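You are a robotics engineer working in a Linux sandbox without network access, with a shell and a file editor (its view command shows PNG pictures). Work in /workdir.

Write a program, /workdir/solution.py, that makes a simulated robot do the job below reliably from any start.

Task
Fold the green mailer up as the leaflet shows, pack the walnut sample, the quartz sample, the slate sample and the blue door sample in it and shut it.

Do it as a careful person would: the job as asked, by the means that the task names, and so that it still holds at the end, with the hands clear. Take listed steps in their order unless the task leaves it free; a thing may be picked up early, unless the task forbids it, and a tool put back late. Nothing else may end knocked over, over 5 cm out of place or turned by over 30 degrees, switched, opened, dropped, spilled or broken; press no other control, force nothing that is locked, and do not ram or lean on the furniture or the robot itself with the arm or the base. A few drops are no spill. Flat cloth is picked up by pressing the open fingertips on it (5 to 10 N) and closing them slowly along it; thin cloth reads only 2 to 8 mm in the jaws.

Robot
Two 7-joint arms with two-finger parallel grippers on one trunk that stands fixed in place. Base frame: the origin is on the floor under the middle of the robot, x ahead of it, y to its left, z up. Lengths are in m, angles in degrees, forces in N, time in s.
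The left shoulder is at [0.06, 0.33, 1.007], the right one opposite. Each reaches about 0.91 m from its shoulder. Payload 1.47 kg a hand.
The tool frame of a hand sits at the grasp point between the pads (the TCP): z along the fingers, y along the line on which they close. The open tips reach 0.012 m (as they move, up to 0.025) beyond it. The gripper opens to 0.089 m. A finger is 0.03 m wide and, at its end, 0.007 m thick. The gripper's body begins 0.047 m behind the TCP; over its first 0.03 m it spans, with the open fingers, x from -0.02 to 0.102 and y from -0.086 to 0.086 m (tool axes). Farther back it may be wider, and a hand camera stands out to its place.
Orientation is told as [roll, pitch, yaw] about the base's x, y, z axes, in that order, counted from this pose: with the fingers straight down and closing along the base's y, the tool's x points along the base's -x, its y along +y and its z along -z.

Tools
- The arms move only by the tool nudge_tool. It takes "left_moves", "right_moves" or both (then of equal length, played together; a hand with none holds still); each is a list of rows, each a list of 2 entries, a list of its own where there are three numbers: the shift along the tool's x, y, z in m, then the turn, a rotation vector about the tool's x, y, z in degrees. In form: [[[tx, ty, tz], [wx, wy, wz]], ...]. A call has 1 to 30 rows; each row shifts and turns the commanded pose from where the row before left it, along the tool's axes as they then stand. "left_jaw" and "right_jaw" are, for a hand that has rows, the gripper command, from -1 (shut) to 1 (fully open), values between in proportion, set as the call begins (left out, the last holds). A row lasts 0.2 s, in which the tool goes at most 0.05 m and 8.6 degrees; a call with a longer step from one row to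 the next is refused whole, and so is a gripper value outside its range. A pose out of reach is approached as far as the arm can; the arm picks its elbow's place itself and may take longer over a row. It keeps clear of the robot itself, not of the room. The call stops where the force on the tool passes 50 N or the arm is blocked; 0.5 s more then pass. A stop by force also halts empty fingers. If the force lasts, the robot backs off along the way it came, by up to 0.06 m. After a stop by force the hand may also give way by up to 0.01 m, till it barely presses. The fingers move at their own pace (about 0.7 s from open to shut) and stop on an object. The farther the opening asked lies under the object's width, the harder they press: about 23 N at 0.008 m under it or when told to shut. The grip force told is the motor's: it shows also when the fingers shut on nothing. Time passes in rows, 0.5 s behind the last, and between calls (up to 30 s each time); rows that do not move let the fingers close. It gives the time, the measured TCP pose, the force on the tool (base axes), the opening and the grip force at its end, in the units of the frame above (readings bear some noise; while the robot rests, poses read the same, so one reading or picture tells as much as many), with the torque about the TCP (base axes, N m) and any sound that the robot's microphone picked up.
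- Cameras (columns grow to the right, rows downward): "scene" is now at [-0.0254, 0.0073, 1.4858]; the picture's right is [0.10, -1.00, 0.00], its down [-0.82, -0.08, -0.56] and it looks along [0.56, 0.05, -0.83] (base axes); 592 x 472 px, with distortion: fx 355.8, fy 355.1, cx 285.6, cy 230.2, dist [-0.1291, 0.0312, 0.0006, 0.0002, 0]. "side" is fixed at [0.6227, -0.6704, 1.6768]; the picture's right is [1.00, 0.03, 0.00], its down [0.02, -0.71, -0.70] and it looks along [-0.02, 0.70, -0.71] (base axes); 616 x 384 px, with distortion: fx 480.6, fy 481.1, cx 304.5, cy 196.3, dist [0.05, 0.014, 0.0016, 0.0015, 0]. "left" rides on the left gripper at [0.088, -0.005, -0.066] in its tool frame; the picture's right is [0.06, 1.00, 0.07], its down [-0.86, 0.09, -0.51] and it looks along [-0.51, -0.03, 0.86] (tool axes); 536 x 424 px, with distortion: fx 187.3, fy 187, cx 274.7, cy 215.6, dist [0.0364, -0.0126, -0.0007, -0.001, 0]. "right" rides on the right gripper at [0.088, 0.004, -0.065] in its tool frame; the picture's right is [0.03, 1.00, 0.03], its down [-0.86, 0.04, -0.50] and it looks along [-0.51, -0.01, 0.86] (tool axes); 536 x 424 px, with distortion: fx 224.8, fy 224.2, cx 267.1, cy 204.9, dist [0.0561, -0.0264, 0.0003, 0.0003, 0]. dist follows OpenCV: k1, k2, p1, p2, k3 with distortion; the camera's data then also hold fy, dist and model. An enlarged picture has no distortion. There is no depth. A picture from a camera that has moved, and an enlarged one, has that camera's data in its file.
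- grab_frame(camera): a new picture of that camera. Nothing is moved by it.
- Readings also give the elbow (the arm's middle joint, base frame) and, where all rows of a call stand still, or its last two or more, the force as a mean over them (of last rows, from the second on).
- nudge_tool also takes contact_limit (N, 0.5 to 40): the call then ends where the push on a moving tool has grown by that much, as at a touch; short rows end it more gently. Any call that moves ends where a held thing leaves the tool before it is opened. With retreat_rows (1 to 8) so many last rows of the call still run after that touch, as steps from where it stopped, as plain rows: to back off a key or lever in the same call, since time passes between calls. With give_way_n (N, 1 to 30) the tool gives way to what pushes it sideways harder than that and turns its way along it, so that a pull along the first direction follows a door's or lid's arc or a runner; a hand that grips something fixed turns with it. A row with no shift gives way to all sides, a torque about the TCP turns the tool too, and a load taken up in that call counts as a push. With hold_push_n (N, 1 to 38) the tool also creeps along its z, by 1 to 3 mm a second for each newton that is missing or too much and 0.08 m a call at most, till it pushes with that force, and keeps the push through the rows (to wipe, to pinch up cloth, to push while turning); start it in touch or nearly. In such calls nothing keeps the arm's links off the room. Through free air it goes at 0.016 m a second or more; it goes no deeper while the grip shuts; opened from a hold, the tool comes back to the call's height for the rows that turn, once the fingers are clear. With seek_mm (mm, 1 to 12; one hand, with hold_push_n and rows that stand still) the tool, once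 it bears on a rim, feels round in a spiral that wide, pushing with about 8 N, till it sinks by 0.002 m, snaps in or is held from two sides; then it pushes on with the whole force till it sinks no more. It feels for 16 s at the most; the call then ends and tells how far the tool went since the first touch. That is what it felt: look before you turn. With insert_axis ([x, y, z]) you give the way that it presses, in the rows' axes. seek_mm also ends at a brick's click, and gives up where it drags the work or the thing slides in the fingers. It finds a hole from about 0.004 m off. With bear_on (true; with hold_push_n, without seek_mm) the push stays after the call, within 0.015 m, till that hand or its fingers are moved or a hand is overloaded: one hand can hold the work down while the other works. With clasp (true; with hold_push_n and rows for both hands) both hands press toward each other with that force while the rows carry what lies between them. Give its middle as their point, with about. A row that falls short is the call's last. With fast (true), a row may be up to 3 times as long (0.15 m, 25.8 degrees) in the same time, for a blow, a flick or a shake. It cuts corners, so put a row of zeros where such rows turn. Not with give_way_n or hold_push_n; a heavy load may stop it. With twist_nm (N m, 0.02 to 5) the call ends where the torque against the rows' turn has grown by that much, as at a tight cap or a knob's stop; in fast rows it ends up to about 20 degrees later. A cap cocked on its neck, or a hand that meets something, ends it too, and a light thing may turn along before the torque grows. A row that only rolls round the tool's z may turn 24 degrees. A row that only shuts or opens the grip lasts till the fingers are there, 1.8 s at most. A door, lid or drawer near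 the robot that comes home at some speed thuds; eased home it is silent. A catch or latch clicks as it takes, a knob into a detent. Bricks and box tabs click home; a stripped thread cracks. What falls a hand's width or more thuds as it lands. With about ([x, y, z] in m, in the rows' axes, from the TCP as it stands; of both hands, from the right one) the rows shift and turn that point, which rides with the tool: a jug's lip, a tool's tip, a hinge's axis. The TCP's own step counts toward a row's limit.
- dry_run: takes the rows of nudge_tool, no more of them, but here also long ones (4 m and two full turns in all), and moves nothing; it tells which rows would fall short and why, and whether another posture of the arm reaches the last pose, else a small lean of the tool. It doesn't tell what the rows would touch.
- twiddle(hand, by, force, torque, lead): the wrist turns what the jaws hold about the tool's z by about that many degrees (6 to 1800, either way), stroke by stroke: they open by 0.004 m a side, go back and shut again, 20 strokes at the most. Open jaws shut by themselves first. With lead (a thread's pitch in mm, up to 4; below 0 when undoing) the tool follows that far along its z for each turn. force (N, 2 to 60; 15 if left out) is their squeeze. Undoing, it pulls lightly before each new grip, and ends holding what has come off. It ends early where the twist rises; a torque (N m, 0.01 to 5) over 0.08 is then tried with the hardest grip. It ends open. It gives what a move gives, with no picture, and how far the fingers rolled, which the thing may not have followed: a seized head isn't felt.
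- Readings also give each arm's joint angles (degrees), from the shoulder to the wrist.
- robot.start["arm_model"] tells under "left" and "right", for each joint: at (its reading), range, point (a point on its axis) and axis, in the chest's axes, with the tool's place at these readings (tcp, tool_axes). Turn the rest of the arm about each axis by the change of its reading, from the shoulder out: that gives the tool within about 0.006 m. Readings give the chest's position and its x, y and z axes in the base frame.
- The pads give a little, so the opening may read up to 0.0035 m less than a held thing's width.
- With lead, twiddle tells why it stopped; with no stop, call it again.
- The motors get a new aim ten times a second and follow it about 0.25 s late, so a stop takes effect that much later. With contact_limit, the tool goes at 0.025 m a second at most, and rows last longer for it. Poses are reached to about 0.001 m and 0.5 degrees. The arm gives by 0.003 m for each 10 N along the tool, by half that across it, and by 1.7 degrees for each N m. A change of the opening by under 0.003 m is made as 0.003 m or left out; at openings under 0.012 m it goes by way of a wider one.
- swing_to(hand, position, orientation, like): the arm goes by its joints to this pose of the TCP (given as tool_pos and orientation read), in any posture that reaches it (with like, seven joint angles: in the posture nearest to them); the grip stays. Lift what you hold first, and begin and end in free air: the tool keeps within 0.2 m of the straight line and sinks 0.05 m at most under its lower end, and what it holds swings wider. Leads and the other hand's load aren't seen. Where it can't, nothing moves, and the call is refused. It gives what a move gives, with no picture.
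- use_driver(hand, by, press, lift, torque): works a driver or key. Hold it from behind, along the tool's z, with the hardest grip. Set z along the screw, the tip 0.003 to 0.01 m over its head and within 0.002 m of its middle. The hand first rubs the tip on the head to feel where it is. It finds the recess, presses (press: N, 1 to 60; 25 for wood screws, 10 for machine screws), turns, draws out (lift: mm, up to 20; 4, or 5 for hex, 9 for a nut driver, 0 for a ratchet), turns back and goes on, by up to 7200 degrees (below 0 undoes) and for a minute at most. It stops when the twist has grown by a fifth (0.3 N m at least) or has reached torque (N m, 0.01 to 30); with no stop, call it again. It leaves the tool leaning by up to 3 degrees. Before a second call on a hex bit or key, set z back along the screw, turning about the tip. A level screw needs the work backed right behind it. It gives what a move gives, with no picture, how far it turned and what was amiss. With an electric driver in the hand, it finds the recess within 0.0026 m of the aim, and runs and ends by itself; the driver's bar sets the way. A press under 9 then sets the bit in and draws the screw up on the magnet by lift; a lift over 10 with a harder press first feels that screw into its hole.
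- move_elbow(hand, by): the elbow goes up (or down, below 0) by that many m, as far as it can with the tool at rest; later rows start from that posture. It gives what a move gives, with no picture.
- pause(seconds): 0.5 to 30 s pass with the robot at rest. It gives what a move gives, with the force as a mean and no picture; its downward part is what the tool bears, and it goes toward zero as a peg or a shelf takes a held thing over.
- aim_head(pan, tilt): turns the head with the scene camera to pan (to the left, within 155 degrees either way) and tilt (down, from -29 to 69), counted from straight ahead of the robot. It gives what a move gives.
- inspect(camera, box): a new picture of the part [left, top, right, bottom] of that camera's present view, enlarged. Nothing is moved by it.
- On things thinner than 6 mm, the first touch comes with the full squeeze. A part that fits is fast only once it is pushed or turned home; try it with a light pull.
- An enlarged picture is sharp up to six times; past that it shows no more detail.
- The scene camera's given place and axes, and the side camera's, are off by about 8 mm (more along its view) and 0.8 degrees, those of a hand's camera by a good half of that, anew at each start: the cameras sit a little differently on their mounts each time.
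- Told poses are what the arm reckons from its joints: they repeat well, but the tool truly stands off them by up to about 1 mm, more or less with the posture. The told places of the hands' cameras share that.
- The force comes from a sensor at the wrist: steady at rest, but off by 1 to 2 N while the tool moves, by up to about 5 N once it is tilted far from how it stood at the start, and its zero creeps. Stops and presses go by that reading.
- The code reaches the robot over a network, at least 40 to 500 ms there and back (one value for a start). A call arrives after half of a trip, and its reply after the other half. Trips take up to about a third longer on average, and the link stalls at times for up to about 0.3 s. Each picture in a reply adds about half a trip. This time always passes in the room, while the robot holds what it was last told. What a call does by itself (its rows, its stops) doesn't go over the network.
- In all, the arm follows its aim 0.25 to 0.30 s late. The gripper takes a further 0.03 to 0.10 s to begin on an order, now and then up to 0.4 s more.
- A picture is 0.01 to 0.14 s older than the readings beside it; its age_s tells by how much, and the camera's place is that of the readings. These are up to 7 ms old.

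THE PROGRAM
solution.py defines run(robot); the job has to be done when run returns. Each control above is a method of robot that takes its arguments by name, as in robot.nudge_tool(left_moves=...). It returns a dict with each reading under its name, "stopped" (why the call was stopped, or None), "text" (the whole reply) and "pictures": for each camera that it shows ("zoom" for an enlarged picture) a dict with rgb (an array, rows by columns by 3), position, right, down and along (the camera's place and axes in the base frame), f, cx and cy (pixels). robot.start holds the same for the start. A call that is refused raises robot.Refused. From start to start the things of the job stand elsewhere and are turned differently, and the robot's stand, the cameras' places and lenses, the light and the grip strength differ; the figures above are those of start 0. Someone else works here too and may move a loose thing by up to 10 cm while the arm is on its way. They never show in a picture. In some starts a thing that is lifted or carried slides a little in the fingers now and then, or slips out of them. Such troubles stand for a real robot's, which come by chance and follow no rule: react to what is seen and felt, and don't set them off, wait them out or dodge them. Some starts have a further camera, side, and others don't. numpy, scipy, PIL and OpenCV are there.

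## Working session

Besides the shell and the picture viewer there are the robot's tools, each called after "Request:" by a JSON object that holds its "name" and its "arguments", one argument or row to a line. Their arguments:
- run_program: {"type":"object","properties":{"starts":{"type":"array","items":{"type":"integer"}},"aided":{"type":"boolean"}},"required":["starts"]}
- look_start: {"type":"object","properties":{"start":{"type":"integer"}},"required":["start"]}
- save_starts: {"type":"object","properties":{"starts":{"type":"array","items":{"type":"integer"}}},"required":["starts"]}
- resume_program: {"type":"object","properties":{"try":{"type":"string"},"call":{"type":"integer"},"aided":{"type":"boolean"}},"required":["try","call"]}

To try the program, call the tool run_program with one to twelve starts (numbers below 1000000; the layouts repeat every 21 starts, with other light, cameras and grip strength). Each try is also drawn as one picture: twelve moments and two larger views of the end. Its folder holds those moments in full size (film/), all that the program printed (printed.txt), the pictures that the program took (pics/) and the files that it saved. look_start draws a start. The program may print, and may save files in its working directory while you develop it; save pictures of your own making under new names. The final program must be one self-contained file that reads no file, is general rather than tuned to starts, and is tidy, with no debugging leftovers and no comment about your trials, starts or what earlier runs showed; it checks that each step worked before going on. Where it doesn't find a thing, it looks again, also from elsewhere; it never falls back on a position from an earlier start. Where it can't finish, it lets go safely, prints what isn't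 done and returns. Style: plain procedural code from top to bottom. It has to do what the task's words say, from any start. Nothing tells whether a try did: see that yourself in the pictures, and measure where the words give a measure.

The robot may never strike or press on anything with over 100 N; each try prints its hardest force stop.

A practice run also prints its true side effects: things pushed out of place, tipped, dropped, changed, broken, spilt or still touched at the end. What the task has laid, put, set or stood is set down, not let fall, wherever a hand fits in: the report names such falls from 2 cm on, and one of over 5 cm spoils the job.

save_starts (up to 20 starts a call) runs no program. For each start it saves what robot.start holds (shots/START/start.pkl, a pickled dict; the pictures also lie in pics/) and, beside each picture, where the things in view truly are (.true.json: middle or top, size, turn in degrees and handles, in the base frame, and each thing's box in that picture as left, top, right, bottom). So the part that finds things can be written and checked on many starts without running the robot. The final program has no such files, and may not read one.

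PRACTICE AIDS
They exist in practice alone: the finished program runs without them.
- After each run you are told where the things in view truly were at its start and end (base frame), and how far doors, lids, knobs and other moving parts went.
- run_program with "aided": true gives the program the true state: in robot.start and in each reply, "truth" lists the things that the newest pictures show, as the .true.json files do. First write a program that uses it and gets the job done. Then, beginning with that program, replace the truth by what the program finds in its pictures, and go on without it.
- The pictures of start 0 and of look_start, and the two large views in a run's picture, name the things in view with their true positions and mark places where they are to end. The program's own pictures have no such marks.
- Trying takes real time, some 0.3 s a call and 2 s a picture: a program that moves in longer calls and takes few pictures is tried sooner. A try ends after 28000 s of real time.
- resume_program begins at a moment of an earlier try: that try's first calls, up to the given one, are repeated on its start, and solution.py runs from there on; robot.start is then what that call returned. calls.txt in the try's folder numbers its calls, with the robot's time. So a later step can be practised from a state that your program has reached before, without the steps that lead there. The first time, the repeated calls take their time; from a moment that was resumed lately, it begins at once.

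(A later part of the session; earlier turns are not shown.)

Request:
{"name": "run_program", "arguments": {
  "starts": [644,645,646,647,648,649]
}}

```text
start 644: the program ran to its end; ended at 1026 s after 457 calls; force stops 0; side effects: none; picture: runs/105_start644/film.png
truly, at the start (base frame, m): green mailer middle [0.557, 0.035, 0.735], turned 103.0 degrees; walnut sample middle [0.501, 0.373, 0.742], turned -151.0 degrees; green mailer inside top [0.553, 0.034, 0.737], turned 103.0 degrees; quartz sample middle [0.739, -0.103, 0.742], turned -17.0 degrees; slate sample middle [0.601, -0.218, 0.742], turned 23.0 degrees; blue door sample middle [0.611, 0.482, 0.742], turned 59.0 degrees; green mailer right inner wall middle [0.514, 0.222, 0.735], turned to -0.0 degrees (shut 90.0, open 0.0); green mailer right wall top middle [0.521, 0.191, 0.735], turned to -0.0 degrees (shut 90.0, open 0.0); green mailer right outer wall middle [0.528, 0.159, 0.735], turned to -0.0 degrees (shut 90.0, open 0.0); green mailer right back ear middle [0.453, 0.132, 0.735], turned to 0.0 degrees (shut 90.0, open 0.0); green mailer right front ear middle [0.607, 0.167, 0.735], turned to -0.0 degrees (shut 90.0, open 0.0); green mailer left lid wing middle [0.425, -0.106, 0.735], turned to 0.0 degrees (shut 90.0, open 0.0); green mailer left back ear middle [0.506, -0.097, 0.735], turned to 0.0 degrees (shut 90.0, open 0.0); green mailer right lid wing middle [0.377, 0.105, 0.735], turned to 0.0 degrees (shut 90.0, open 0.0); green mailer lid middle [0.401, -0.001, 0.735], turned to -0.0 degrees (shut 90.0, open 0.0); green mailer left wall top middle [0.592, -0.121, 0.735], turned to -0.0 degrees (shut 90.0, open 0.0)
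truly, at the end (base frame, m): green mailer middle [0.526, 0.033, 0.735], turned -91.0 degrees; walnut sample middle [0.504, 0.0, 0.745], turned 88.0 degrees; green mailer inside top [0.53, 0.033, 0.737], turned -91.0 degrees; quartz sample middle [0.549, -0.004, 0.745], turned -91.0 degrees; slate sample middle [0.552, 0.069, 0.745], turned 89.0 degrees; blue door sample middle [0.506, 0.07, 0.745], turned -91.0 degrees
truly, parts that move: green mailer right inner wall turns from 90 (shut) to 0 (open) degrees: -0 at the start, -0 to 109 on the way, 85.3 at the end; green mailer right wall top turns from 90 (shut) to 0 (open) degrees: -0 at the start, -0 to 97.1 on the way, 94 at the end; green mailer right outer wall turns from 90 (shut) to 0 (open) degrees: -0 at the start, -0 to 90.5 on the way, 89.5 at the end; green mailer right back ear turns from 90 (shut) to 0 (open) degrees: 0 at the start, -25.3 to 142.5 on the way, 89.5 at the end; green mailer right front ear turns from 90 (shut) to 0 (open) degrees: -0 at the start, -27.7 to 145 on the way, 89.4 at the end; green mailer left lid wing turns from 90 (shut) to 0 (open) degrees: 0 at the start, 0 to 155.5 on the way, 91.7 at the end; green mailer left back ear turns from 90 (shut) to 0 (open) degrees: 0 at the start, -25.3 to 141.7 on the way, 89.5 at the end; green mailer right lid wing turns from 90 (shut) to 0 (open) degrees: 0 at the start, 0 to 149.9 on the way, 88.9 at the end
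The mailer is folded, packed and shut.

start 645: the program ran to its end; ended at 998 s after 445 calls; force stops 0; side effects: none; picture: runs/105_start645/film.png
truly, at the start (base frame, m): green mailer middle [0.539, 0.171, 0.745], turned -92.0 degrees; walnut sample middle [0.72, -0.092, 0.752], turned -120.0 degrees; green mailer inside top [0.543, 0.171, 0.747], turned -92.0 degrees; quartz sample middle [0.576, 0.484, 0.752], turned -173.0 degrees; slate sample middle [0.369, 0.389, 0.752], turned -170.0 degrees; blue door sample middle [0.811, -0.029, 0.752], turned -64.0 degrees; green mailer right inner wall middle [0.532, -0.02, 0.745], turned to -0.0 degrees (shut 90.0, open 0.0); green mailer right wall top middle [0.533, 0.011, 0.745], turned to -0.0 degrees (shut 90.0, open 0.0); green mailer right outer wall middle [0.534, 0.043, 0.745], turned to -0.0 degrees (shut 90.0, open 0.0); green mailer right front ear middle [0.456, 0.056, 0.745], turned to -0.0 degrees (shut 90.0, open 0.0); green mailer right back ear middle [0.614, 0.05, 0.745], turned to 0.0 degrees (shut 90.0, open 0.0); green mailer left front ear middle [0.464, 0.291, 0.745], turned to -0.0 degrees (shut 90.0, open 0.0); green mailer right lid wing middle [0.695, 0.057, 0.745], turned to 0.0 degrees (shut 90.0, open 0.0); green mailer front wall middle [0.459, 0.174, 0.745], turned to 0.0 degrees (shut 90.0, open 0.0); green mailer back wall middle [0.62, 0.168, 0.745], turned to -0.0 degrees (shut 90.0, open 0.0); green mailer left inner wall middle [0.546, 0.362, 0.745], turned to -0.0 degrees (shut 90.0, open 0.0)
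truly, at the end (base frame, m): green mailer middle [0.522, 0.036, 0.745], turned -90.0 degrees; walnut sample middle [0.55, 0.0, 0.755], turned -89.0 degrees; green mailer inside top [0.526, 0.036, 0.747], turned -90.0 degrees; quartz sample middle [0.5, 0.073, 0.755], turned 91.0 degrees; slate sample middle [0.501, 0.003, 0.755], turned 91.0 degrees; blue door sample middle [0.549, 0.073, 0.755], turned 90.0 degrees
truly, parts that move: green mailer right inner wall turns from 90 (shut) to 0 (open) degrees: -0 at the start, -0 to 108.9 on the way, 85.4 at the end; green mailer right wall top turns from 90 (shut) to 0 (open) degrees: -0 at the start, -0 to 94.3 on the way, 93.8 at the end; green mailer right outer wall turns from 90 (shut) to 0 (open) degrees: -0 at the start, -0 to 91.2 on the way, 89.5 at the end; green mailer right front ear turns from 90 (shut) to 0 (open) degrees: -0 at the start, -28.6 to 142.2 on the way, 89.4 at the end; green mailer right back ear turns from 90 (shut) to 0 (open) degrees: 0 at the start, -23.5 to 143.3 on the way, 89.5 at the end; green mailer left front ear turns from 90 (shut) to 0 (open) degrees: -0 at the start, -28.6 to 144 on the way, 89.4 at the end; green mailer right lid wing turns from 90 (shut) to 0 (open) degrees: 0 at the start, 0 to 152.5 on the way, 90 at the end; green mailer front wall turns from 90 (shut) to 0 (open) degrees: 0 at the start, -2.6 to 147.2 on the way, 89.2 at the end
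The mailer is folded, packed and shut.

start 646: the program ran to its end; ended at 1047 s after 436 calls; force stops 0; side effects: none; picture: runs/105_start646/film.png
truly, at the start (base frame, m): green mailer middle [0.553, -0.045, 0.742], turned -48.0 degrees; walnut sample middle [0.505, -0.335, 0.748], turned 152.0 degrees; green mailer inside top [0.556, -0.043, 0.743], turned -48.0 degrees; quartz sample middle [0.369, -0.394, 0.748], turned -100.0 degrees; slate sample middle [0.537, 0.306, 0.748], turned 90.0 degrees; blue door sample middle [0.789, 0.205, 0.748], turned 70.0 degrees; green mailer left inner wall middle [0.425, 0.097, 0.742], turned to -0.0 degrees (shut 90.0, open 0.0); green mailer left wall top middle [0.446, 0.073, 0.742], turned to -0.0 degrees (shut 90.0, open 0.0); green mailer left outer wall middle [0.468, 0.049, 0.742], turned to -0.0 degrees (shut 90.0, open 0.0); green mailer left back ear middle [0.533, 0.095, 0.742], turned to 0.0 degrees (shut 90.0, open 0.0); green mailer right front ear middle [0.573, -0.185, 0.742], turned to -0.0 degrees (shut 90.0, open 0.0); green mailer front wall middle [0.494, -0.099, 0.742], turned to 0.0 degrees (shut 90.0, open 0.0); green mailer left front ear middle [0.416, -0.011, 0.742], turned to -0.0 degrees (shut 90.0, open 0.0); green mailer left lid wing middle [0.599, 0.142, 0.742], turned to 0.0 degrees (shut 90.0, open 0.0); green mailer right outer wall middle [0.639, -0.14, 0.742], turned to -0.0 degrees (shut 90.0, open 0.0); green mailer right wall top middle [0.66, -0.164, 0.742], turned to -0.0 degrees (shut 90.0, open 0.0)
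truly, at the end (base frame, m): green mailer middle [0.521, -0.011, 0.742], turned -91.0 degrees; walnut sample middle [0.5, -0.05, 0.751], turned -91.0 degrees; green mailer inside top [0.525, -0.011, 0.743], turned -91.0 degrees; quartz sample middle [0.501, 0.023, 0.751], turned 91.0 degrees; slate sample middle [0.545, -0.049, 0.751], turned -90.0 degrees; blue door sample middle [0.548, 0.023, 0.751], turned 89.0 degrees
truly, parts that move: green mailer left inner wall turns from 90 (shut) to 0 (open) degrees: -0 at the start, -0 to 108.9 on the way, 85.3 at the end; green mailer left wall top turns from 90 (shut) to 0 (open) degrees: -0 at the start, -0 to 99.5 on the way, 94 at the end; green mailer left outer wall turns from 90 (shut) to 0 (open) degrees: -0 at the start, -0 to 90.5 on the way, 89.5 at the end; green mailer left back ear turns from 90 (shut) to 0 (open) degrees: 0 at the start, -23.9 to 145 on the way, 89.5 at the end; green mailer right front ear turns from 90 (shut) to 0 (open) degrees: -0 at the start, -27.9 to 144.7 on the way, 89.4 at the end; green mailer front wall turns from 90 (shut) to 0 (open) degrees: 0 at the start, -2.6 to 146.6 on the way, 89.2 at the end; green mailer left front ear turns from 90 (shut) to 0 (open) degrees: -0 at the start, -27.9 to 147.7 on the way, 89.4 at the end; green mailer left lid wing turns from 90 (shut) to 0 (open) degrees: 0 at the start, 0 to 156.9 on the way, 92.7 at the end
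The mailer is folded, packed and shut.

start 647: the program ran to its end; ended at 1184 s after 494 calls; force stops 0; side effects: none; picture: runs/105_start647/film.png
truly, at the start (base frame, m): green mailer middle [0.604, 0.049, 0.751], turned 84.0 degrees; walnut sample middle [0.578, 0.403, 0.758], turned -56.0 degrees; green mailer inside top [0.6, 0.05, 0.753], turned 84.0 degrees; quartz sample middle [0.544, -0.271, 0.758], turned -67.0 degrees; slate sample middle [0.493, 0.362, 0.758], turned 98.0 degrees; blue door sample middle [0.745, -0.175, 0.758], turned 25.0 degrees; green mailer left lid wing middle [0.434, -0.042, 0.751], turned to 0.0 degrees (shut 90.0, open 0.0); green mailer left back ear middle [0.513, -0.06, 0.751], turned to 0.0 degrees (shut 90.0, open 0.0); green mailer right lid wing middle [0.456, 0.173, 0.751], turned to 0.0 degrees (shut 90.0, open 0.0); green mailer left inner wall middle [0.584, -0.141, 0.751], turned to -0.0 degrees (shut 90.0, open 0.0); green mailer left wall top middle [0.588, -0.11, 0.751], turned to -0.0 degrees (shut 90.0, open 0.0); green mailer left outer wall middle [0.591, -0.078, 0.751], turned to -0.0 degrees (shut 90.0, open 0.0); green mailer right back ear middle [0.537, 0.174, 0.751], turned to 0.0 degrees (shut 90.0, open 0.0); green mailer tuck flap middle [0.37, 0.073, 0.751], turned to -0.0 degrees (shut 90.0, open 0.0); green mailer lid middle [0.445, 0.065, 0.751], turned to -0.0 degrees (shut 90.0, open 0.0); green mailer back wall middle [0.523, 0.057, 0.751], turned to -0.0 degrees (shut 90.0, open 0.0)
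truly, at the end (base frame, m): green mailer middle [0.564, 0.009, 0.751], turned -86.0 degrees; walnut sample middle [0.547, -0.029, 0.761], turned 94.0 degrees; green mailer inside top [0.568, 0.009, 0.753], turned -86.0 degrees; quartz sample middle [0.595, -0.028, 0.761], turned 94.0 degrees; slate sample middle [0.54, 0.043, 0.761], turned -85.0 degrees; blue door sample middle [0.588, 0.047, 0.761], turned 94.0 degrees
truly, parts that move: green mailer left lid wing turns from 90 (shut) to 0 (open) degrees: 0 at the start, 0 to 155.9 on the way, 91.9 at the end; green mailer left back ear turns from 90 (shut) to 0 (open) degrees: 0 at the start, -23.7 to 142.5 on the way, 89.5 at the end; green mailer right lid wing turns from 90 (shut) to 0 (open) degrees: 0 at the start, 0 to 148.7 on the way, 88.9 at the end; green mailer left inner wall turns from 90 (shut) to 0 (open) degrees: -0 at the start, -0 to 108.7 on the way, 85.2 at the end; green mailer left wall top turns from 90 (shut) to 0 (open) degrees: -0 at the start, -0 to 99.7 on the way, 94.1 at the end; green mailer left outer wall turns from 90 (shut) to 0 (open) degrees: -0 at the start, -0 to 90.5 on the way, 89.5 at the end; green mailer right back ear turns from 90 (shut) to 0 (open) degrees: 0 at the start, -23.7 to 145.2 on the way, 89.5 at the end; green mailer tuck flap turns from 90 (shut) to 0 (open) degrees: -0 at the start, -1 to 117.9 on the way, 88.1 at the end
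The mailer is folded, packed and shut.

start 648: the program ran to its end; ended at 1075 s after 452 calls; force stops 0; side effects: none; picture: runs/105_start648/film.png
truly, at the start (base frame, m): green mailer middle [0.494, 0.154, 0.736], turned 154.0 degrees; walnut sample middle [0.803, -0.185, 0.742], turned -122.0 degrees; green mailer inside top [0.492, 0.15, 0.737], turned 154.0 degrees; quartz sample middle [0.549, -0.275, 0.742], turned -91.0 degrees; slate sample middle [0.398, 0.38, 0.742], turned -65.0 degrees; blue door sample middle [0.59, 0.38, 0.742], turned 71.0 degrees; green mailer right front ear middle [0.422, 0.276, 0.736], turned to -0.0 degrees (shut 90.0, open 0.0); green mailer front wall middle [0.528, 0.226, 0.736], turned to 0.0 degrees (shut 90.0, open 0.0); green mailer right outer wall middle [0.379, 0.209, 0.736], turned to -0.0 degrees (shut 90.0, open 0.0); green mailer right wall top middle [0.35, 0.223, 0.736], turned to -0.0 degrees (shut 90.0, open 0.0); green mailer tuck flap middle [0.393, -0.058, 0.736], turned to -0.0 degrees (shut 90.0, open 0.0); green mailer left lid wing middle [0.523, -0.037, 0.736], turned to 0.0 degrees (shut 90.0, open 0.0); green mailer lid middle [0.425, 0.01, 0.736], turned to -0.0 degrees (shut 90.0, open 0.0); green mailer right inner wall middle [0.321, 0.236, 0.736], turned to -0.0 degrees (shut 90.0, open 0.0); green mailer right back ear middle [0.354, 0.133, 0.736], turned to 0.0 degrees (shut 90.0, open 0.0); green mailer left back ear middle [0.566, 0.032, 0.736], turned to 0.0 degrees (shut 90.0, open 0.0)
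truly, at the end (base frame, m): green mailer middle [0.531, 0.001, 0.736], turned -90.0 degrees; walnut sample middle [0.556, 0.034, 0.745], turned -91.0 degrees; green mailer inside top [0.535, 0.001, 0.737], turned -90.0 degrees; quartz sample middle [0.557, -0.036, 0.745], turned 90.0 degrees; blue door sample middle [0.511, 0.035, 0.745], turned -91.0 degrees
truly, parts that move: green mailer right front ear turns from 90 (shut) to 0 (open) degrees: -0 at the start, -27.9 to 146.4 on the way, 89.4 at the end; green mailer front wall turns from 90 (shut) to 0 (open) degrees: 0 at the start, -2.3 to 146.8 on the way, 89.2 at the end; green mailer right outer wall turns from 90 (shut) to 0 (open) degrees: -0 at the start, -0 to 91.1 on the way, 89.5 at the end; green mailer right wall top turns from 90 (shut) to 0 (open) degrees: -0 at the start, -0 to 94 on the way, 94 at the end; green mailer tuck flap turns from 90 (shut) to 0 (open) degrees: -0 at the start, -1.1 to 118 on the way, 88.2 at the end; green mailer left lid wing turns from 90 (shut) to 0 (open) degrees: 0 at the start, 0 to 154.3 on the way, 90.2 at the end; green mailer lid turns from 90 (shut) to 0 (open) degrees: -0 at the start, -7 to 91.4 on the way, 91.4 at the end; green mailer right inner wall turns from 90 (shut) to 0 (open) degrees: -0 at the start, -0 to 109.4 on the way, 85.3 at the end
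The mailer is folded, packed and shut.

start 649: the program ran to its end; ended at 1021 s after 446 calls; force stops 0; side effects: none; picture: runs/105_start649/film.png
truly, at the start (base frame, m): green mailer middle [0.544, 0.133, 0.748], turned -41.0 degrees; walnut sample middle [0.639, -0.129, 0.754], turned -127.0 degrees; green mailer inside top [0.547, 0.136, 0.749], turned -41.0 degrees; quartz sample middle [0.507, 0.412, 0.754], turned -92.0 degrees; slate sample middle [0.733, -0.107, 0.754], turned 105.0 degrees; blue door sample middle [0.387, 0.386, 0.754], turned 135.0 degrees; green mailer front wall middle [0.491, 0.073, 0.748], turned to 0.0 degrees (shut 90.0, open 0.0); green mailer right front ear middle [0.58, -0.004, 0.748], turned to -0.0 degrees (shut 90.0, open 0.0); green mailer right outer wall middle [0.64, 0.048, 0.748], turned to -0.0 degrees (shut 90.0, open 0.0); green mailer left front ear middle [0.404, 0.151, 0.748], turned to -0.0 degrees (shut 90.0, open 0.0); green mailer left inner wall middle [0.401, 0.259, 0.748], turned to -0.0 degrees (shut 90.0, open 0.0); green mailer left wall top middle [0.424, 0.238, 0.748], turned to -0.0 degrees (shut 90.0, open 0.0); green mailer right wall top middle [0.664, 0.027, 0.748], turned to -0.0 degrees (shut 90.0, open 0.0); green mailer left outer wall middle [0.449, 0.217, 0.748], turned to -0.0 degrees (shut 90.0, open 0.0); green mailer right inner wall middle [0.688, 0.006, 0.748], turned to -0.0 degrees (shut 90.0, open 0.0); green mailer left back ear middle [0.509, 0.27, 0.748], turned to 0.0 degrees (shut 90.0, open 0.0)
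truly, at the end (base frame, m): green mailer middle [0.523, 0.034, 0.748], turned -89.0 degrees; walnut sample middle [0.549, 0.0, 0.757], turned 91.0 degrees; green mailer inside top [0.527, 0.034, 0.749], turned -89.0 degrees; quartz sample middle [0.504, -0.002, 0.757], turned 91.0 degrees; slate sample middle [0.501, 0.07, 0.757], turned -90.0 degrees; blue door sample middle [0.549, 0.071, 0.757], turned -89.0 degrees
truly, parts that move: green mailer front wall turns from 90 (shut) to 0 (open) degrees: 0 at the start, -2.3 to 147 on the way, 89.2 at the end; green mailer right front ear turns from 90 (shut) to 0 (open) degrees: -0 at the start, -27.9 to 146.3 on the way, 89.4 at the end; green mailer right outer wall turns from 90 (shut) to 0 (open) degrees: -0 at the start, -0.1 to 90.5 on the way, 89.5 at the end; green mailer left front ear turns from 90 (shut) to 0 (open) degrees: -0 at the start, -27.9 to 144.5 on the way, 89.4 at the end; green mailer left inner wall turns from 90 (shut) to 0 (open) degrees: -0 at the start, -0 to 109.1 on the way, 85.1 at the end; green mailer left wall top turns from 90 (shut) to 0 (open) degrees: -0 at the start, -0 to 98.8 on the way, 94.2 at the end; green mailer right wall top turns from 90 (shut) to 0 (open) degrees: -0 at the start, -0 to 95.4 on the way, 94 at the end; green mailer left outer wall turns from 90 (shut) to 0 (open) degrees: -0 at the start, -0 to 90.5 on the way, 89.5 at the end
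The mailer is folded, packed and shut.
```

```bash
cd /workdir; cat last.sh; grep -n "def pack" -B32 -A50 solution.py | sed -n 1,130p
```

```text
ls -d /workdir/runs/* | sort -V | tail -1
843-    release(hand, width + 22)
844-    move({hand: shifted(hand, 10 * UP - 80 * G["aim"][hand][1][:, 2])})
845-
846-
847-def in_the_way(points):
848-    """How far samples at these points would reach into the room that sliding, turning and folding the blank take."""
849-    start, spot = at(*MIDDLE, 0, DOWN)[0], turning_spot()
850-    depth = 310 - np.linalg.norm(points - spot, axis=1)
851-    for share in np.linspace(0.1, 1, 10):
852-        u, v, _ = ((points - G["origin"] - share * (spot - start)) @ rot(UP, G["yaw"])).T
853-        for half, front, back in ((222, -53, 53), (140, -109, 200), (81, 0, 261)):
854-            depth = np.maximum(depth, 35 + 30 * share - np.hypot(np.maximum(abs(u) - half, 0), v - np.clip(v, front, back)))
855-    ahead, aside, _ = (points - folding_spot()).T
856-    return np.max([depth, np.minimum(450 - abs(aside), 80 - abs(ahead + 10)), np.minimum(190 - abs(aside), 330 - ahead)], axis=0)
857-
858-
859-def parking(sample, grip, others):
860-    """The nearest place and heading at which a gripped sample is out of the way and can later be taken for packing."""
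861-    (place, yaw), (_, hand, heading, pitch, width) = sample, grip
862-    spots = on_table(np.arange(110, 480, 15.0), np.arange(G["ends"][0] + 70, G["ends"][1] - 70, 15)[:, None]).reshape(-1, 3)
863-    points = obstacles(others)
864-    crowding = np.maximum(0, 85 - np.linalg.norm(spots[:, None] - points, axis=2).min(1))
865-    cost = np.linalg.norm(spots - place, axis=1) + 0.5 * np.linalg.norm(spots - folding_spot(), axis=1)
866-    cost += 20 * (np.maximum(0, in_the_way(spots) + 20) + crowding) + 2000 * (abs(spots[:, 1]) > 1.05 * spots[:, 0])
867-    for spot in spots[cost.argsort()]:
868-        for turn in (0, 40, -40):
869-            pose = grip_pose(spot, tool(heading + turn, pitch), width)
870-            if reachable(hand, pose) and not clashes(pose, width, points) and packable((spot + [25, 0, 0], yaw + turn), points):
871-                return spot, heading + turn
872-    raise Unfinished("there is no room to put a sample aside")
873-
874-
875:def packable(sample, points):
876-    hand = "left" if sample[0][1] > folding_spot()[1] else "right"
877-    return all(any(grip[0] < 150 for grip in grips(sample, [hand], SAMPLE[:1], [pitch], points)) for pitch in (0, 18))
878-
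879-
880-def draw_near(sample, points):
881-    """Presses a fingertip on a sample that is too far off to be gripped and draws it closer. False if nothing was felt."""
882-    place, yaw = sample
883-    hand = "left" if place[1] > 0 else "right"
884-    away = unit((place - shoulder(hand)) * [1, 1, 0])
885-    axes = tool(np.degrees(np.arctan2(away[1], away[0])), -55)
886-    tips = grid(place + SAMPLE[2] * UP + 15 * axes[:, 0], yaw, (28, 18), 2).reshape(-1, 3)
887-    within_reach = [tip for tip in tips if stretch(hand, (tip, axes)) < STRAIGHT_ARM]
888-    if not within_reach:
889-        if doubted(place):
890-            raise Unfinished("a sample is out of reach")
891-        G["mirages"].append(place)
892-        return False
893-    tip = min(within_reach, key=lambda tip: np.linalg.norm(tip - tips.mean(0)) + 10 * clashes((tip, axes), 0, points))
894-    reach(hand, (tip - 70 * away + 90 * UP, axes))
895-    blocked = move({hand: (tip - 3 * away + 30 * UP, axes)}, step=15, jaws={hand: 0}, wait=2)
896-    felt = not blocked and move({hand: [(tip + 5 * UP, axes), (tip - 8 * UP, axes)]}, step=3, contact_limit=3)
897-    if felt:
898-        move({hand: [shifted(hand, -2 * UP), shifted(hand, -2 * UP - 70 * away)]}, step=6, wait=1)
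899-    else:
900-        G["mirages"].append(place)
901-    move({hand: [shifted(hand, 20 * UP), shifted(hand, 120 * UP - 80 * away)]}, step=20)
902-    rest(hand)
903-    return felt
904-
905-
906-def put_aside(sample, others, attempt):
907-    choices = grips(sample, HANDS, SAMPLE[:2], (0, -15, -30, -45), obstacles(others))
908-    if not choices:
909-        return draw_near(sample, obstacles(others))
910-    choices = [grip for grip in choices if grip[0] < choices[0][0] + 60]
911-    _, hand, heading, pitch, width = grip = choices[attempt % len(choices)]
912-    spot, last = parking(sample, grip, others)
913-    taken = pick(sample, hand, heading, pitch, width)
914-    if taken:
915-        lay_down(hand, last, spot, pitch, width, route(hand, *taken, spot, pitch, width, obstacles(others))[:-1])
916-    rest(hand)
917-    return bool(taken)
918-
919-
920-def clear_table():
921-    """Puts aside each sample that lies in the way of the blank, or so far off that the arm would later brush the lid."""
922-    misses = 0
923-    for _ in range(16):
924-        samples = G["samples"] = find_samples(4)
925-        places = np.array([place for place, _ in samples]).reshape(-1, 3)
--
1406-    u, v, z = local(G["aim"][hand][0])
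1407-    clear = min(v, -22) if abs(u) < 260 else v
1408-    go({hand: [(at(*key, DOWN)[0], G["aim"][hand][1]) for key in ((u, v, max(z + 10, 75)), (u, clear, 110), (u, clear - 20, 260))]})
1409-    return hand
1410-
1411-
1412-def pull_inward(hand, place, top):
1413-    """Draws a sample that lies where the tuck or a wing has to go away from the wall. False if there was no need."""
1414-    shift = np.array([max(0, -78 - top[:, 0].min()) - max(0, top[:, 0].max() - 78), max(0, -40 - top[:, 1].min()), 0])
1415-    if abs(shift).max() < 5:
1416-        return False
1417-    axes = tool(270, 18 * (place[1] > -15))
1418-    spot = np.array([np.clip(place[0], -65, 65), np.clip(place[1], -30, 28), top[0, 2] + lowest(axes)])
1419-    reach(hand, at(0, -40, 260, axes))
1420-    go({hand: [at(spot[0], -22, 110, axes), at(*spot[:2], 75, axes), at(*spot + 15 * UP, axes)]}, jaws={hand: 0}, wait=1)
1421-    if move({hand: at(*spot - 8 * UP, axes)}, step=4, contact_limit=3):
1422-        go({hand: [shifted(hand, [0, 0, -3]), shifted(hand, rot(UP, G["yaw"]) @ (1.4 * shift) - 3 * UP)]}, step=5, wait=1)
1423-    go({hand: [shifted(hand, [0, 0, 50]), at(spot[0], -22, 110, axes), at(0, -40, 260, axes)]})
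1424-    return True
1425-
1426-
1427-def tidy_tray(hand):
1428-    """Looks into the tray and draws the samples in it clear of the walls."""
1429-    for _ in range(4):
1430-        rest(hand)
1431-        locate()
1432-        G["packed"] = look_inside(hand)
1433-        if not any(pull_inward(hand, *block) for block in G["packed"]):
1434-            break
1435-    rest(hand)
1436-
1437-
1438:def pack():
1439-    """Fetches samples until four are in the tray."""
1440-    misses = 0
1441-    rest(*HANDS)
1442-    if "packed" in G:
1443-        tidy_tray("right")
1444-    G.setdefault("packed", [])
1445-    for _ in range(12):
1446-        samples = find_samples(4 - len(G["packed"])) if len(G["packed"]) < 4 else find_samples(1, (0, 25, -25), SURE)
1447-        if not samples or not at_spot():
1448-            break
1449-        first = np.argmin([np.linalg.norm(place - G["origin"]) for place, _ in samples])
1450-        hand = fetch(samples.pop(first), samples, free_slot(G["packed"]), misses)
1451-        misses = 0 if hand else misses + 1
```

Request:
{"name": "run_program", "arguments": {
  "starts": [650,651,652,653,654,655,656,657]
}}

```text
start 650: the program ran to its end; ended at 1105 s after 448 calls; force stops 0; side effects: none; picture: runs/106_start650/film.png
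truly, at the start (base frame, m): green mailer middle [0.689, -0.317, 0.737], turned 61.0 degrees; walnut sample middle [0.409, -0.373, 0.744], turned -82.0 degrees; green mailer inside top [0.685, -0.315, 0.739], turned 61.0 degrees; quartz sample middle [0.651, -0.002, 0.744], turned -163.0 degrees; slate sample middle [0.551, -0.581, 0.744], turned 47.0 degrees; blue door sample middle [0.512, 0.059, 0.744], turned -53.0 degrees; green mailer right lid wing middle [0.601, -0.145, 0.737], turned to 0.0 degrees (shut 90.0, open 0.0); green mailer tuck flap middle [0.483, -0.204, 0.737], turned to -0.0 degrees (shut 90.0, open 0.0); green mailer lid middle [0.549, -0.24, 0.737], turned to -0.0 degrees (shut 90.0, open 0.0); green mailer right back ear middle [0.676, -0.176, 0.737], turned to 0.0 degrees (shut 90.0, open 0.0); green mailer back wall middle [0.618, -0.278, 0.737], turned to -0.0 degrees (shut 90.0, open 0.0); green mailer left lid wing middle [0.496, -0.334, 0.737], turned to 0.0 degrees (shut 90.0, open 0.0); green mailer left inner wall middle [0.596, -0.484, 0.737], turned to -0.0 degrees (shut 90.0, open 0.0); green mailer right wall top middle [0.766, -0.177, 0.737], turned to -0.0 degrees (shut 90.0, open 0.0); green mailer right inner wall middle [0.781, -0.149, 0.737], turned to -0.0 degrees (shut 90.0, open 0.0); green mailer left back ear middle [0.563, -0.381, 0.737], turned to 0.0 degrees (shut 90.0, open 0.0)
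truly, at the end (base frame, m): green mailer middle [0.58, -0.053, 0.737], turned -93.0 degrees; walnut sample middle [0.609, -0.02, 0.747], turned 87.0 degrees; green mailer inside top [0.584, -0.053, 0.739], turned -93.0 degrees; quartz sample middle [0.557, -0.088, 0.747], turned 86.0 degrees; slate sample middle [0.562, -0.017, 0.747], turned -95.0 degrees; blue door sample middle [0.604, -0.091, 0.747], turned -94.0 degrees
truly, parts that move: green mailer right lid wing turns from 90 (shut) to 0 (open) degrees: 0 at the start, 0 to 152.1 on the way, 89.1 at the end; green mailer tuck flap turns from 90 (shut) to 0 (open) degrees: -0 at the start, -2 to 118.6 on the way, 88.1 at the end; green mailer lid turns from 90 (shut) to 0 (open) degrees: -0 at the start, -6.9 to 91.5 on the way, 91.5 at the end; green mailer right back ear turns from 90 (shut) to 0 (open) degrees: 0 at the start, -22.4 to 142.7 on the way, 89.5 at the end; green mailer back wall turns from 90 (shut) to 0 (open) degrees: -0 at the start, -0.1 to 146.1 on the way, 91.2 at the end; green mailer left lid wing turns from 90 (shut) to 0 (open) degrees: 0 at the start, 0 to 155.5 on the way, 91.3 at the end; green mailer left inner wall turns from 90 (shut) to 0 (open) degrees: -0 at the start, -0 to 108.4 on the way, 85.3 at the end; green mailer right wall top turns from 90 (shut) to 0 (open) degrees: -0 at the start, -0 to 98 on the way, 94.1 at the end
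The mailer is folded, packed and shut.

start 651: the program ran to its end; ended at 1115 s after 455 calls; force stops 0; side effects: none; picture: runs/106_start651/film.png
truly, at the start (base frame, m): green mailer middle [0.51, 0.157, 0.744], turned -84.0 degrees; walnut sample middle [0.625, 0.413, 0.751], turned -129.0 degrees; green mailer inside top [0.514, 0.157, 0.746], turned -84.0 degrees; quartz sample middle [0.732, -0.159, 0.751], turned -62.0 degrees; slate sample middle [0.794, -0.055, 0.751], turned 124.0 degrees; blue door sample middle [0.599, 0.499, 0.751], turned 50.0 degrees; green mailer left inner wall middle [0.491, 0.347, 0.744], turned to 0.0 degrees (shut 90.0, open 0.0); green mailer left wall top middle [0.494, 0.316, 0.744], turned to -0.0 degrees (shut 90.0, open 0.0); green mailer left outer wall middle [0.498, 0.283, 0.744], turned to -0.0 degrees (shut 90.0, open 0.0); green mailer left front ear middle [0.42, 0.266, 0.744], turned to -0.0 degrees (shut 90.0, open 0.0); green mailer left back ear middle [0.577, 0.281, 0.744], turned to 0.0 degrees (shut 90.0, open 0.0); green mailer left lid wing middle [0.658, 0.28, 0.744], turned to 0.0 degrees (shut 90.0, open 0.0); green mailer front wall middle [0.43, 0.149, 0.744], turned to -0.0 degrees (shut 90.0, open 0.0)
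truly, at the end (base frame, m): green mailer middle [0.583, 0.032, 0.744], turned -89.0 degrees; walnut sample middle [0.61, 0.068, 0.754], turned 91.0 degrees; green mailer inside top [0.587, 0.032, 0.746], turned -89.0 degrees; quartz sample middle [0.612, -0.004, 0.754], turned -89.0 degrees; slate sample middle [0.565, -0.003, 0.754], turned -89.0 degrees; blue door sample middle [0.562, 0.067, 0.754], turned -89.0 degrees
truly, parts that move: green mailer left inner wall turns from 90 (shut) to 0 (open) degrees: 0 at the start, 0 to 108.7 on the way, 85.2 at the end; green mailer left wall top turns from 90 (shut) to 0 (open) degrees: -0 at the start, -0 to 99.7 on the way, 94.1 at the end; green mailer left outer wall turns from 90 (shut) to 0 (open) degrees: -0 at the start, -0 to 90.5 on the way, 89.5 at the end; green mailer left front ear turns from 90 (shut) to 0 (open) degrees: -0 at the start, -27.2 to 145.5 on the way, 89.4 at the end; green mailer left back ear turns from 90 (shut) to 0 (open) degrees: 0 at the start, -23.8 to 143.3 on the way, 89.5 at the end; green mailer left lid wing turns from 90 (shut) to 0 (open) degrees: 0 at the start, 0 to 155 on the way, 91.5 at the end; green mailer front wall turns from 90 (shut) to 0 (open) degrees: -0 at the start, -2.4 to 146.2 on the way, 89.3 at the end; green mailer back wall turns from 90 (shut) to 0 (open) degrees: -0 at the start, -0.1 to 146.6 on the way, 91.2 at the end
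The mailer is folded, packed and shut.

start 652: the program ran to its end; ended at 1066 s after 450 calls; force stops 0; side effects: none; picture: runs/106_start652/film.png
truly, at the start (base frame, m): green mailer middle [0.645, 0.284, 0.741], turned 23.0 degrees; walnut sample middle [0.662, -0.016, 0.748], turned -150.0 degrees; green mailer inside top [0.644, 0.288, 0.743], turned 23.0 degrees; quartz sample middle [0.433, 0.505, 0.748], turned 84.0 degrees; slate sample middle [0.681, 0.618, 0.748], turned 174.0 degrees; blue door sample middle [0.773, -0.107, 0.748], turned 28.0 degrees; green mailer left lid wing middle [0.483, 0.389, 0.741], turned to 0.0 degrees (shut 90.0, open 0.0); green mailer left front ear middle [0.568, 0.166, 0.741], turned to -0.0 degrees (shut 90.0, open 0.0); green mailer left back ear middle [0.506, 0.311, 0.741], turned to 0.0 degrees (shut 90.0, open 0.0); green mailer left inner wall middle [0.469, 0.209, 0.741], turned to -0.0 degrees (shut 90.0, open 0.0); green mailer tuck flap middle [0.553, 0.5, 0.741], turned to -0.0 degrees (shut 90.0, open 0.0); green mailer left wall top middle [0.498, 0.222, 0.741], turned to -0.0 degrees (shut 90.0, open 0.0); green mailer lid middle [0.583, 0.431, 0.741], turned to -0.0 degrees (shut 90.0, open 0.0); green mailer left outer wall middle [0.528, 0.234, 0.741], turned to -0.0 degrees (shut 90.0, open 0.0); green mailer back wall middle [0.614, 0.359, 0.741], turned to -0.0 degrees (shut 90.0, open 0.0); green mailer front wall middle [0.677, 0.211, 0.741], turned to 0.0 degrees (shut 90.0, open 0.0)
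truly, at the end (base frame, m): green mailer middle [0.574, 0.039, 0.741], turned -92.0 degrees; walnut sample middle [0.604, 0.073, 0.751], turned 89.0 degrees; green mailer inside top [0.578, 0.039, 0.743], turned -92.0 degrees; quartz sample middle [0.554, 0.004, 0.751], turned -91.0 degrees; slate sample middle [0.555, 0.074, 0.751], turned -92.0 degrees; blue door sample middle [0.599, 0.002, 0.751], turned 89.0 degrees
truly, parts that move: green mailer left lid wing turns from 90 (shut) to 0 (open) degrees: 0 at the start, 0 to 153.4 on the way, 89.9 at the end; green mailer left front ear turns from 90 (shut) to 0 (open) degrees: -0 at the start, -25.1 to 146.1 on the way, 89.4 at the end; green mailer left back ear turns from 90 (shut) to 0 (open) degrees: 0 at the start, -23.2 to 144.3 on the way, 89.5 at the end; green mailer left inner wall turns from 90 (shut) to 0 (open) degrees: -0 at the start, -0 to 108.4 on the way, 85.2 at the end; green mailer tuck flap turns from 90 (shut) to 0 (open) degrees: -0 at the start, -2 to 116.5 on the way, 88 at the end; green mailer left wall top turns from 90 (shut) to 0 (open) degrees: -0 at the start, -0.1 to 99.8 on the way, 94.1 at the end; green mailer lid turns from 90 (shut) to 0 (open) degrees: -0 at the start, -6.8 to 91.5 on the way, 91.5 at the end; green mailer left outer wall turns from 90 (shut) to 0 (open) degrees: -0 at the start, -0 to 90.5 on the way, 89.5 at the end
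The mailer is folded, packed and shut.

start 653: the program ran to its end; ended at 1048 s after 438 calls; force stops 0; side effects: none; picture: runs/106_start653/film.png
truly, at the start (base frame, m): green mailer middle [0.56, -0.015, 0.744], turned -8.0 degrees; walnut sample middle [0.838, -0.192, 0.751], turned 51.0 degrees; green mailer inside top [0.56, -0.011, 0.746], turned -8.0 degrees; quartz sample middle [0.595, 0.378, 0.751], turned 135.0 degrees; slate sample middle [0.56, -0.297, 0.751], turned 52.0 degrees; blue door sample middle [0.524, 0.455, 0.751], turned 29.0 degrees; green mailer left front ear middle [0.432, -0.077, 0.744], turned to -0.0 degrees (shut 90.0, open 0.0); green mailer front wall middle [0.548, -0.094, 0.744], turned to 0.0 degrees (shut 90.0, open 0.0); green mailer left outer wall middle [0.433, 0.003, 0.744], turned to -0.0 degrees (shut 90.0, open 0.0); green mailer left wall top middle [0.401, 0.008, 0.744], turned to -0.0 degrees (shut 90.0, open 0.0); green mailer left inner wall middle [0.37, 0.012, 0.744], turned to -0.0 degrees (shut 90.0, open 0.0); green mailer right front ear middle [0.665, -0.11, 0.744], turned to -0.0 degrees (shut 90.0, open 0.0); green mailer left lid wing middle [0.475, 0.158, 0.744], turned to 0.0 degrees (shut 90.0, open 0.0); green mailer left back ear middle [0.455, 0.08, 0.744], turned to 0.0 degrees (shut 90.0, open 0.0); green mailer back wall middle [0.571, 0.065, 0.744], turned to -0.0 degrees (shut 90.0, open 0.0); green mailer right outer wall middle [0.686, -0.033, 0.744], turned to -0.0 degrees (shut 90.0, open 0.0)
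truly, at the end (base frame, m): green mailer middle [0.526, 0.014, 0.744], turned -91.0 degrees; walnut sample middle [0.552, -0.023, 0.754], turned 90.0 degrees; green mailer inside top [0.53, 0.014, 0.746], turned -91.0 degrees; quartz sample middle [0.507, -0.024, 0.754], turned -91.0 degrees; slate sample middle [0.553, 0.048, 0.754], turned -91.0 degrees; blue door sample middle [0.507, 0.048, 0.754], turned -91.0 degrees
truly, parts that move: green mailer left front ear turns from 90 (shut) to 0 (open) degrees: -0 at the start, -28.2 to 145.6 on the way, 89.4 at the end; green mailer front wall turns from 90 (shut) to 0 (open) degrees: 0 at the start, -2.5 to 147.1 on the way, 89.3 at the end; green mailer left outer wall turns from 90 (shut) to 0 (open) degrees: -0 at the start, -0 to 90.5 on the way, 89.5 at the end; green mailer left wall top turns from 90 (shut) to 0 (open) degrees: -0 at the start, -0 to 99.2 on the way, 94 at the end; green mailer left inner wall turns from 90 (shut) to 0 (open) degrees: -0 at the start, -0 to 109.2 on the way, 85.3 at the end; green mailer right front ear turns from 90 (shut) to 0 (open) degrees: -0 at the start, -28.2 to 144.8 on the way, 89.4 at the end; green mailer left lid wing turns from 90 (shut) to 0 (open) degrees: 0 at the start, -0.4 to 154.4 on the way, 90.8 at the end; green mailer left back ear turns from 90 (shut) to 0 (open) degrees: 0 at the start, -23.5 to 144.3 on the way, 89.5 at the end
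The mailer is folded, packed and shut.

start 654: the program ran to its end; ended at 984 s after 430 calls; force stops 0; side effects: none; picture: runs/106_start654/film.png
truly, at the start (base frame, m): green mailer middle [0.6, -0.101, 0.733], turned -63.0 degrees; walnut sample middle [0.882, 0.095, 0.74], turned 22.0 degrees; green mailer inside top [0.604, -0.1, 0.735], turned -63.0 degrees; quartz sample middle [0.753, 0.177, 0.74], turned -92.0 degrees; slate sample middle [0.443, -0.364, 0.74], turned -12.0 degrees; blue door sample middle [0.452, -0.493, 0.74], turned 38.0 degrees; green mailer right front ear middle [0.583, -0.242, 0.733], turned to -0.0 degrees (shut 90.0, open 0.0); green mailer front wall middle [0.529, -0.138, 0.733], turned to 0.0 degrees (shut 90.0, open 0.0); green mailer left inner wall middle [0.514, 0.069, 0.733], turned to -0.0 degrees (shut 90.0, open 0.0); green mailer right outer wall middle [0.658, -0.215, 0.733], turned to -0.0 degrees (shut 90.0, open 0.0); green mailer right wall top middle [0.673, -0.244, 0.733], turned to -0.0 degrees (shut 90.0, open 0.0); green mailer right inner wall middle [0.687, -0.272, 0.733], turned to -0.0 degrees (shut 90.0, open 0.0); green mailer left wall top middle [0.528, 0.041, 0.733], turned to -0.0 degrees (shut 90.0, open 0.0); green mailer left outer wall middle [0.543, 0.012, 0.733], turned to -0.0 degrees (shut 90.0, open 0.0); green mailer left front ear middle [0.477, -0.033, 0.733], turned to -0.0 degrees (shut 90.0, open 0.0); green mailer left back ear middle [0.618, 0.039, 0.733], turned to 0.0 degrees (shut 90.0, open 0.0)
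truly, at the end (base frame, m): green mailer middle [0.575, -0.043, 0.733], turned -92.0 degrees; walnut sample middle [0.551, -0.079, 0.743], turned -92.0 degrees; green mailer inside top [0.579, -0.044, 0.735], turned -92.0 degrees; quartz sample middle [0.6, -0.009, 0.743], turned -92.0 degrees; slate sample middle [0.601, -0.084, 0.743], turned 88.0 degrees; blue door sample middle [0.555, -0.009, 0.743], turned -92.0 degrees
truly, parts that move: green mailer right front ear turns from 90 (shut) to 0 (open) degrees: -0 at the start, -27.9 to 145.5 on the way, 89.4 at the end; green mailer front wall turns from 90 (shut) to 0 (open) degrees: 0 at the start, -2.4 to 146.7 on the way, 89.1 at the end; green mailer left inner wall turns from 90 (shut) to 0 (open) degrees: -0 at the start, -0 to 108.9 on the way, 85 at the end; green mailer right outer wall turns from 90 (shut) to 0 (open) degrees: -0 at the start, -0 to 90.5 on the way, 89.5 at the end; green mailer right wall top turns from 90 (shut) to 0 (open) degrees: -0 at the start, -0 to 99.1 on the way, 94.1 at the end; green mailer right inner wall turns from 90 (shut) to 0 (open) degrees: -0 at the start, -0 to 109.1 on the way, 85.2 at the end; green mailer left wall top turns from 90 (shut) to 0 (open) degrees: -0 at the start, -0 to 98.9 on the way, 94.3 at the end; green mailer left outer wall turns from 90 (shut) to 0 (open) degrees: -0 at the start, -0 to 90.5 on the way, 89.5 at the end
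The mailer is folded, packed and shut.

start 655: the program ran to its end; ended at 1137 s after 522 calls; force stops 0; side effects: none; picture: runs/106_start655/film.png
truly, at the start (base frame, m): green mailer middle [0.574, -0.293, 0.743], turned -85.0 degrees; walnut sample middle [0.714, -0.015, 0.749], turned -108.0 degrees; green mailer inside top [0.578, -0.293, 0.744], turned -85.0 degrees; quartz sample middle [0.609, -0.618, 0.749], turned 40.0 degrees; slate sample middle [0.538, 0.105, 0.749], turned 134.0 degrees; blue door sample middle [0.439, -0.491, 0.749], turned -40.0 degrees; green mailer left inner wall middle [0.556, -0.103, 0.743], turned to -0.0 degrees (shut 90.0, open 0.0); green mailer left wall top middle [0.559, -0.134, 0.743], turned to -0.0 degrees (shut 90.0, open 0.0); green mailer left front ear middle [0.485, -0.184, 0.743], turned to -0.0 degrees (shut 90.0, open 0.0); green mailer left outer wall middle [0.562, -0.167, 0.743], turned to -0.0 degrees (shut 90.0, open 0.0); green mailer right front ear middle [0.507, -0.418, 0.743], turned to -0.0 degrees (shut 90.0, open 0.0); green mailer left back ear middle [0.642, -0.169, 0.743], turned to 0.0 degrees (shut 90.0, open 0.0); green mailer front wall middle [0.495, -0.301, 0.743], turned to 0.0 degrees (shut 90.0, open 0.0); green mailer right wall top middle [0.59, -0.453, 0.743], turned to -0.0 degrees (shut 90.0, open 0.0); green mailer right outer wall middle [0.586, -0.42, 0.743], turned to -0.0 degrees (shut 90.0, open 0.0); green mailer right inner wall middle [0.593, -0.484, 0.743], turned to -0.0 degrees (shut 90.0, open 0.0)
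truly, at the end (base frame, m): green mailer middle [0.58, -0.045, 0.743], turned -88.0 degrees; walnut sample middle [0.605, -0.009, 0.752], turned -88.0 degrees; green mailer inside top [0.584, -0.045, 0.744], turned -88.0 degrees; quartz sample middle [0.558, -0.01, 0.752], turned -88.0 degrees; slate sample middle [0.607, -0.079, 0.752], turned 93.0 degrees; blue door sample middle [0.561, -0.08, 0.752], turned -88.0 degrees
truly, parts that move: green mailer left inner wall turns from 90 (shut) to 0 (open) degrees: -0 at the start, -0 to 109.1 on the way, 85.3 at the end; green mailer left wall top turns from 90 (shut) to 0 (open) degrees: -0 at the start, -0 to 99.5 on the way, 94 at the end; green mailer left front ear turns from 90 (shut) to 0 (open) degrees: -0 at the start, -24.3 to 144.9 on the way, 89.4 at the end; green mailer left outer wall turns from 90 (shut) to 0 (open) degrees: -0 at the start, -0 to 90.5 on the way, 89.5 at the end; green mailer right front ear turns from 90 (shut) to 0 (open) degrees: -0 at the start, -24.3 to 145.2 on the way, 89.4 at the end; green mailer left back ear turns from 90 (shut) to 0 (open) degrees: 0 at the start, -18.8 to 141.9 on the way, 89.5 at the end; green mailer front wall turns from 90 (shut) to 0 (open) degrees: 0 at the start, -2.5 to 145.2 on the way, 89.3 at the end; green mailer right wall top turns from 90 (shut) to 0 (open) degrees: -0 at the start, -0 to 94 on the way, 93.9 at the end
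The mailer is folded, packed and shut.

start 656: the program ran to its end; ended at 1070 s after 420 calls; force stops 0; side effects: none; picture: runs/106_start656/film.png
truly, at the start (base frame, m): green mailer middle [0.598, 0.201, 0.742], turned -143.0 degrees; walnut sample middle [0.385, 0.305, 0.748], turned 106.0 degrees; green mailer inside top [0.6, 0.198, 0.743], turned -143.0 degrees; quartz sample middle [0.757, -0.251, 0.748], turned 136.0 degrees; slate sample middle [0.612, 0.496, 0.748], turned 42.0 degrees; blue door sample middle [0.562, -0.102, 0.748], turned 151.0 degrees; green mailer right front ear middle [0.457, 0.192, 0.742], turned to -0.0 degrees (shut 90.0, open 0.0); green mailer front wall middle [0.549, 0.265, 0.742], turned to 0.0 degrees (shut 90.0, open 0.0); green mailer right inner wall middle [0.446, 0.084, 0.742], turned to -0.0 degrees (shut 90.0, open 0.0); green mailer right wall top middle [0.471, 0.104, 0.742], turned to -0.0 degrees (shut 90.0, open 0.0); green mailer right outer wall middle [0.497, 0.123, 0.742], turned to -0.0 degrees (shut 90.0, open 0.0); green mailer right back ear middle [0.553, 0.067, 0.742], turned to 0.0 degrees (shut 90.0, open 0.0); green mailer left front ear middle [0.643, 0.335, 0.742], turned to -0.0 degrees (shut 90.0, open 0.0); green mailer right lid wing middle [0.609, 0.008, 0.742], turned to 0.0 degrees (shut 90.0, open 0.0); green mailer back wall middle [0.647, 0.137, 0.742], turned to -0.0 degrees (shut 90.0, open 0.0); green mailer left outer wall middle [0.699, 0.278, 0.742], turned to -0.0 degrees (shut 90.0, open 0.0)
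truly, at the end (base frame, m): green mailer middle [0.516, 0.002, 0.742], turned -92.0 degrees; walnut sample middle [0.542, 0.036, 0.751], turned -91.0 degrees; green mailer inside top [0.52, 0.002, 0.743], turned -92.0 degrees; quartz sample middle [0.492, -0.033, 0.751], turned -90.0 degrees; slate sample middle [0.496, 0.039, 0.751], turned -91.0 degrees; blue door sample middle [0.54, -0.036, 0.751], turned -91.0 degrees
truly, parts that move: green mailer right front ear turns from 90 (shut) to 0 (open) degrees: -0 at the start, -27.9 to 144.1 on the way, 89.4 at the end; green mailer front wall turns from 90 (shut) to 0 (open) degrees: 0 at the start, -2.5 to 147 on the way, 89.2 at the end; green mailer right inner wall turns from 90 (shut) to 0 (open) degrees: -0 at the start, -0 to 108.4 on the way, 85.3 at the end; green mailer right wall top turns from 90 (shut) to 0 (open) degrees: -0 at the start, -0 to 97.6 on the way, 94 at the end; green mailer right outer wall turns from 90 (shut) to 0 (open) degrees: -0 at the start, -0 to 91 on the way, 89.5 at the end; green mailer right back ear turns from 90 (shut) to 0 (open) degrees: 0 at the start, -25.6 to 142.6 on the way, 89.5 at the end; green mailer left front ear turns from 90 (shut) to 0 (open) degrees: -0 at the start, -27.9 to 144.3 on the way, 89.4 at the end; green mailer right lid wing turns from 90 (shut) to 0 (open) degrees: 0 at the start, 0 to 150.9 on the way, 88.9 at the end
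The mailer is folded, packed and shut.

start 657: the program ran to its end; ended at 1164 s after 447 calls; force stops 0; side effects: none; picture: runs/106_start657/film.png
truly, at the start (base frame, m): green mailer middle [0.619, 0.135, 0.744], turned 63.0 degrees; walnut sample middle [0.56, -0.146, 0.75], turned -46.0 degrees; green mailer inside top [0.616, 0.136, 0.745], turned 63.0 degrees; quartz sample middle [0.676, 0.412, 0.75], turned -103.0 degrees; slate sample middle [0.717, -0.145, 0.75], turned 170.0 degrees; blue door sample middle [0.531, 0.485, 0.75], turned 95.0 degrees; green mailer left inner wall middle [0.532, -0.036, 0.744], turned to -0.0 degrees (shut 90.0, open 0.0); green mailer left wall top middle [0.547, -0.008, 0.744], turned to -0.0 degrees (shut 90.0, open 0.0); green mailer left back ear middle [0.495, 0.066, 0.744], turned to 0.0 degrees (shut 90.0, open 0.0); green mailer left outer wall middle [0.561, 0.021, 0.744], turned to -0.0 degrees (shut 90.0, open 0.0); green mailer left lid wing middle [0.428, 0.111, 0.744], turned to 0.0 degrees (shut 90.0, open 0.0); green mailer left front ear middle [0.636, -0.006, 0.744], turned to -0.0 degrees (shut 90.0, open 0.0); green mailer tuck flap middle [0.41, 0.241, 0.744], turned to -0.0 degrees (shut 90.0, open 0.0); green mailer back wall middle [0.547, 0.171, 0.744], turned to -0.0 degrees (shut 90.0, open 0.0); green mailer lid middle [0.477, 0.207, 0.744], turned to -0.0 degrees (shut 90.0, open 0.0); green mailer right lid wing middle [0.526, 0.303, 0.744], turned to 0.0 degrees (shut 90.0, open 0.0)
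truly, at the end (base frame, m): green mailer middle [0.584, 0.029, 0.744], turned -90.0 degrees; walnut sample middle [0.612, -0.008, 0.753], turned 90.0 degrees; green mailer inside top [0.588, 0.029, 0.745], turned -90.0 degrees; quartz sample middle [0.609, 0.063, 0.753], turned 90.0 degrees; slate sample middle [0.566, -0.007, 0.753], turned -90.0 degrees; blue door sample middle [0.565, 0.063, 0.753], turned -91.0 degrees
truly, parts that move: green mailer left inner wall turns from 90 (shut) to 0 (open) degrees: -0 at the start, -0 to 108.2 on the way, 85.2 at the end; green mailer left wall top turns from 90 (shut) to 0 (open) degrees: -0 at the start, -0 to 99.1 on the way, 94.1 at the end; green mailer left back ear turns from 90 (shut) to 0 (open) degrees: 0 at the start, -24.4 to 143.6 on the way, 89.5 at the end; green mailer left outer wall turns from 90 (shut) to 0 (open) degrees: -0 at the start, -0 to 90.5 on the way, 89.5 at the end; green mailer left lid wing turns from 90 (shut) to 0 (open) degrees: 0 at the start, 0 to 153.7 on the way, 90.5 at the end; green mailer left front ear turns from 90 (shut) to 0 (open) degrees: -0 at the start, -27.9 to 150.3 on the way, 89.4 at the end; green mailer tuck flap turns from 90 (shut) to 0 (open) degrees: -0 at the start, -2.6 to 116.3 on the way, 88 at the end; green mailer back wall turns from 90 (shut) to 0 (open) degrees: -0 at the start, -0.2 to 146.8 on the way, 91.2 at the end
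The mailer is folded, packed and shut.
```

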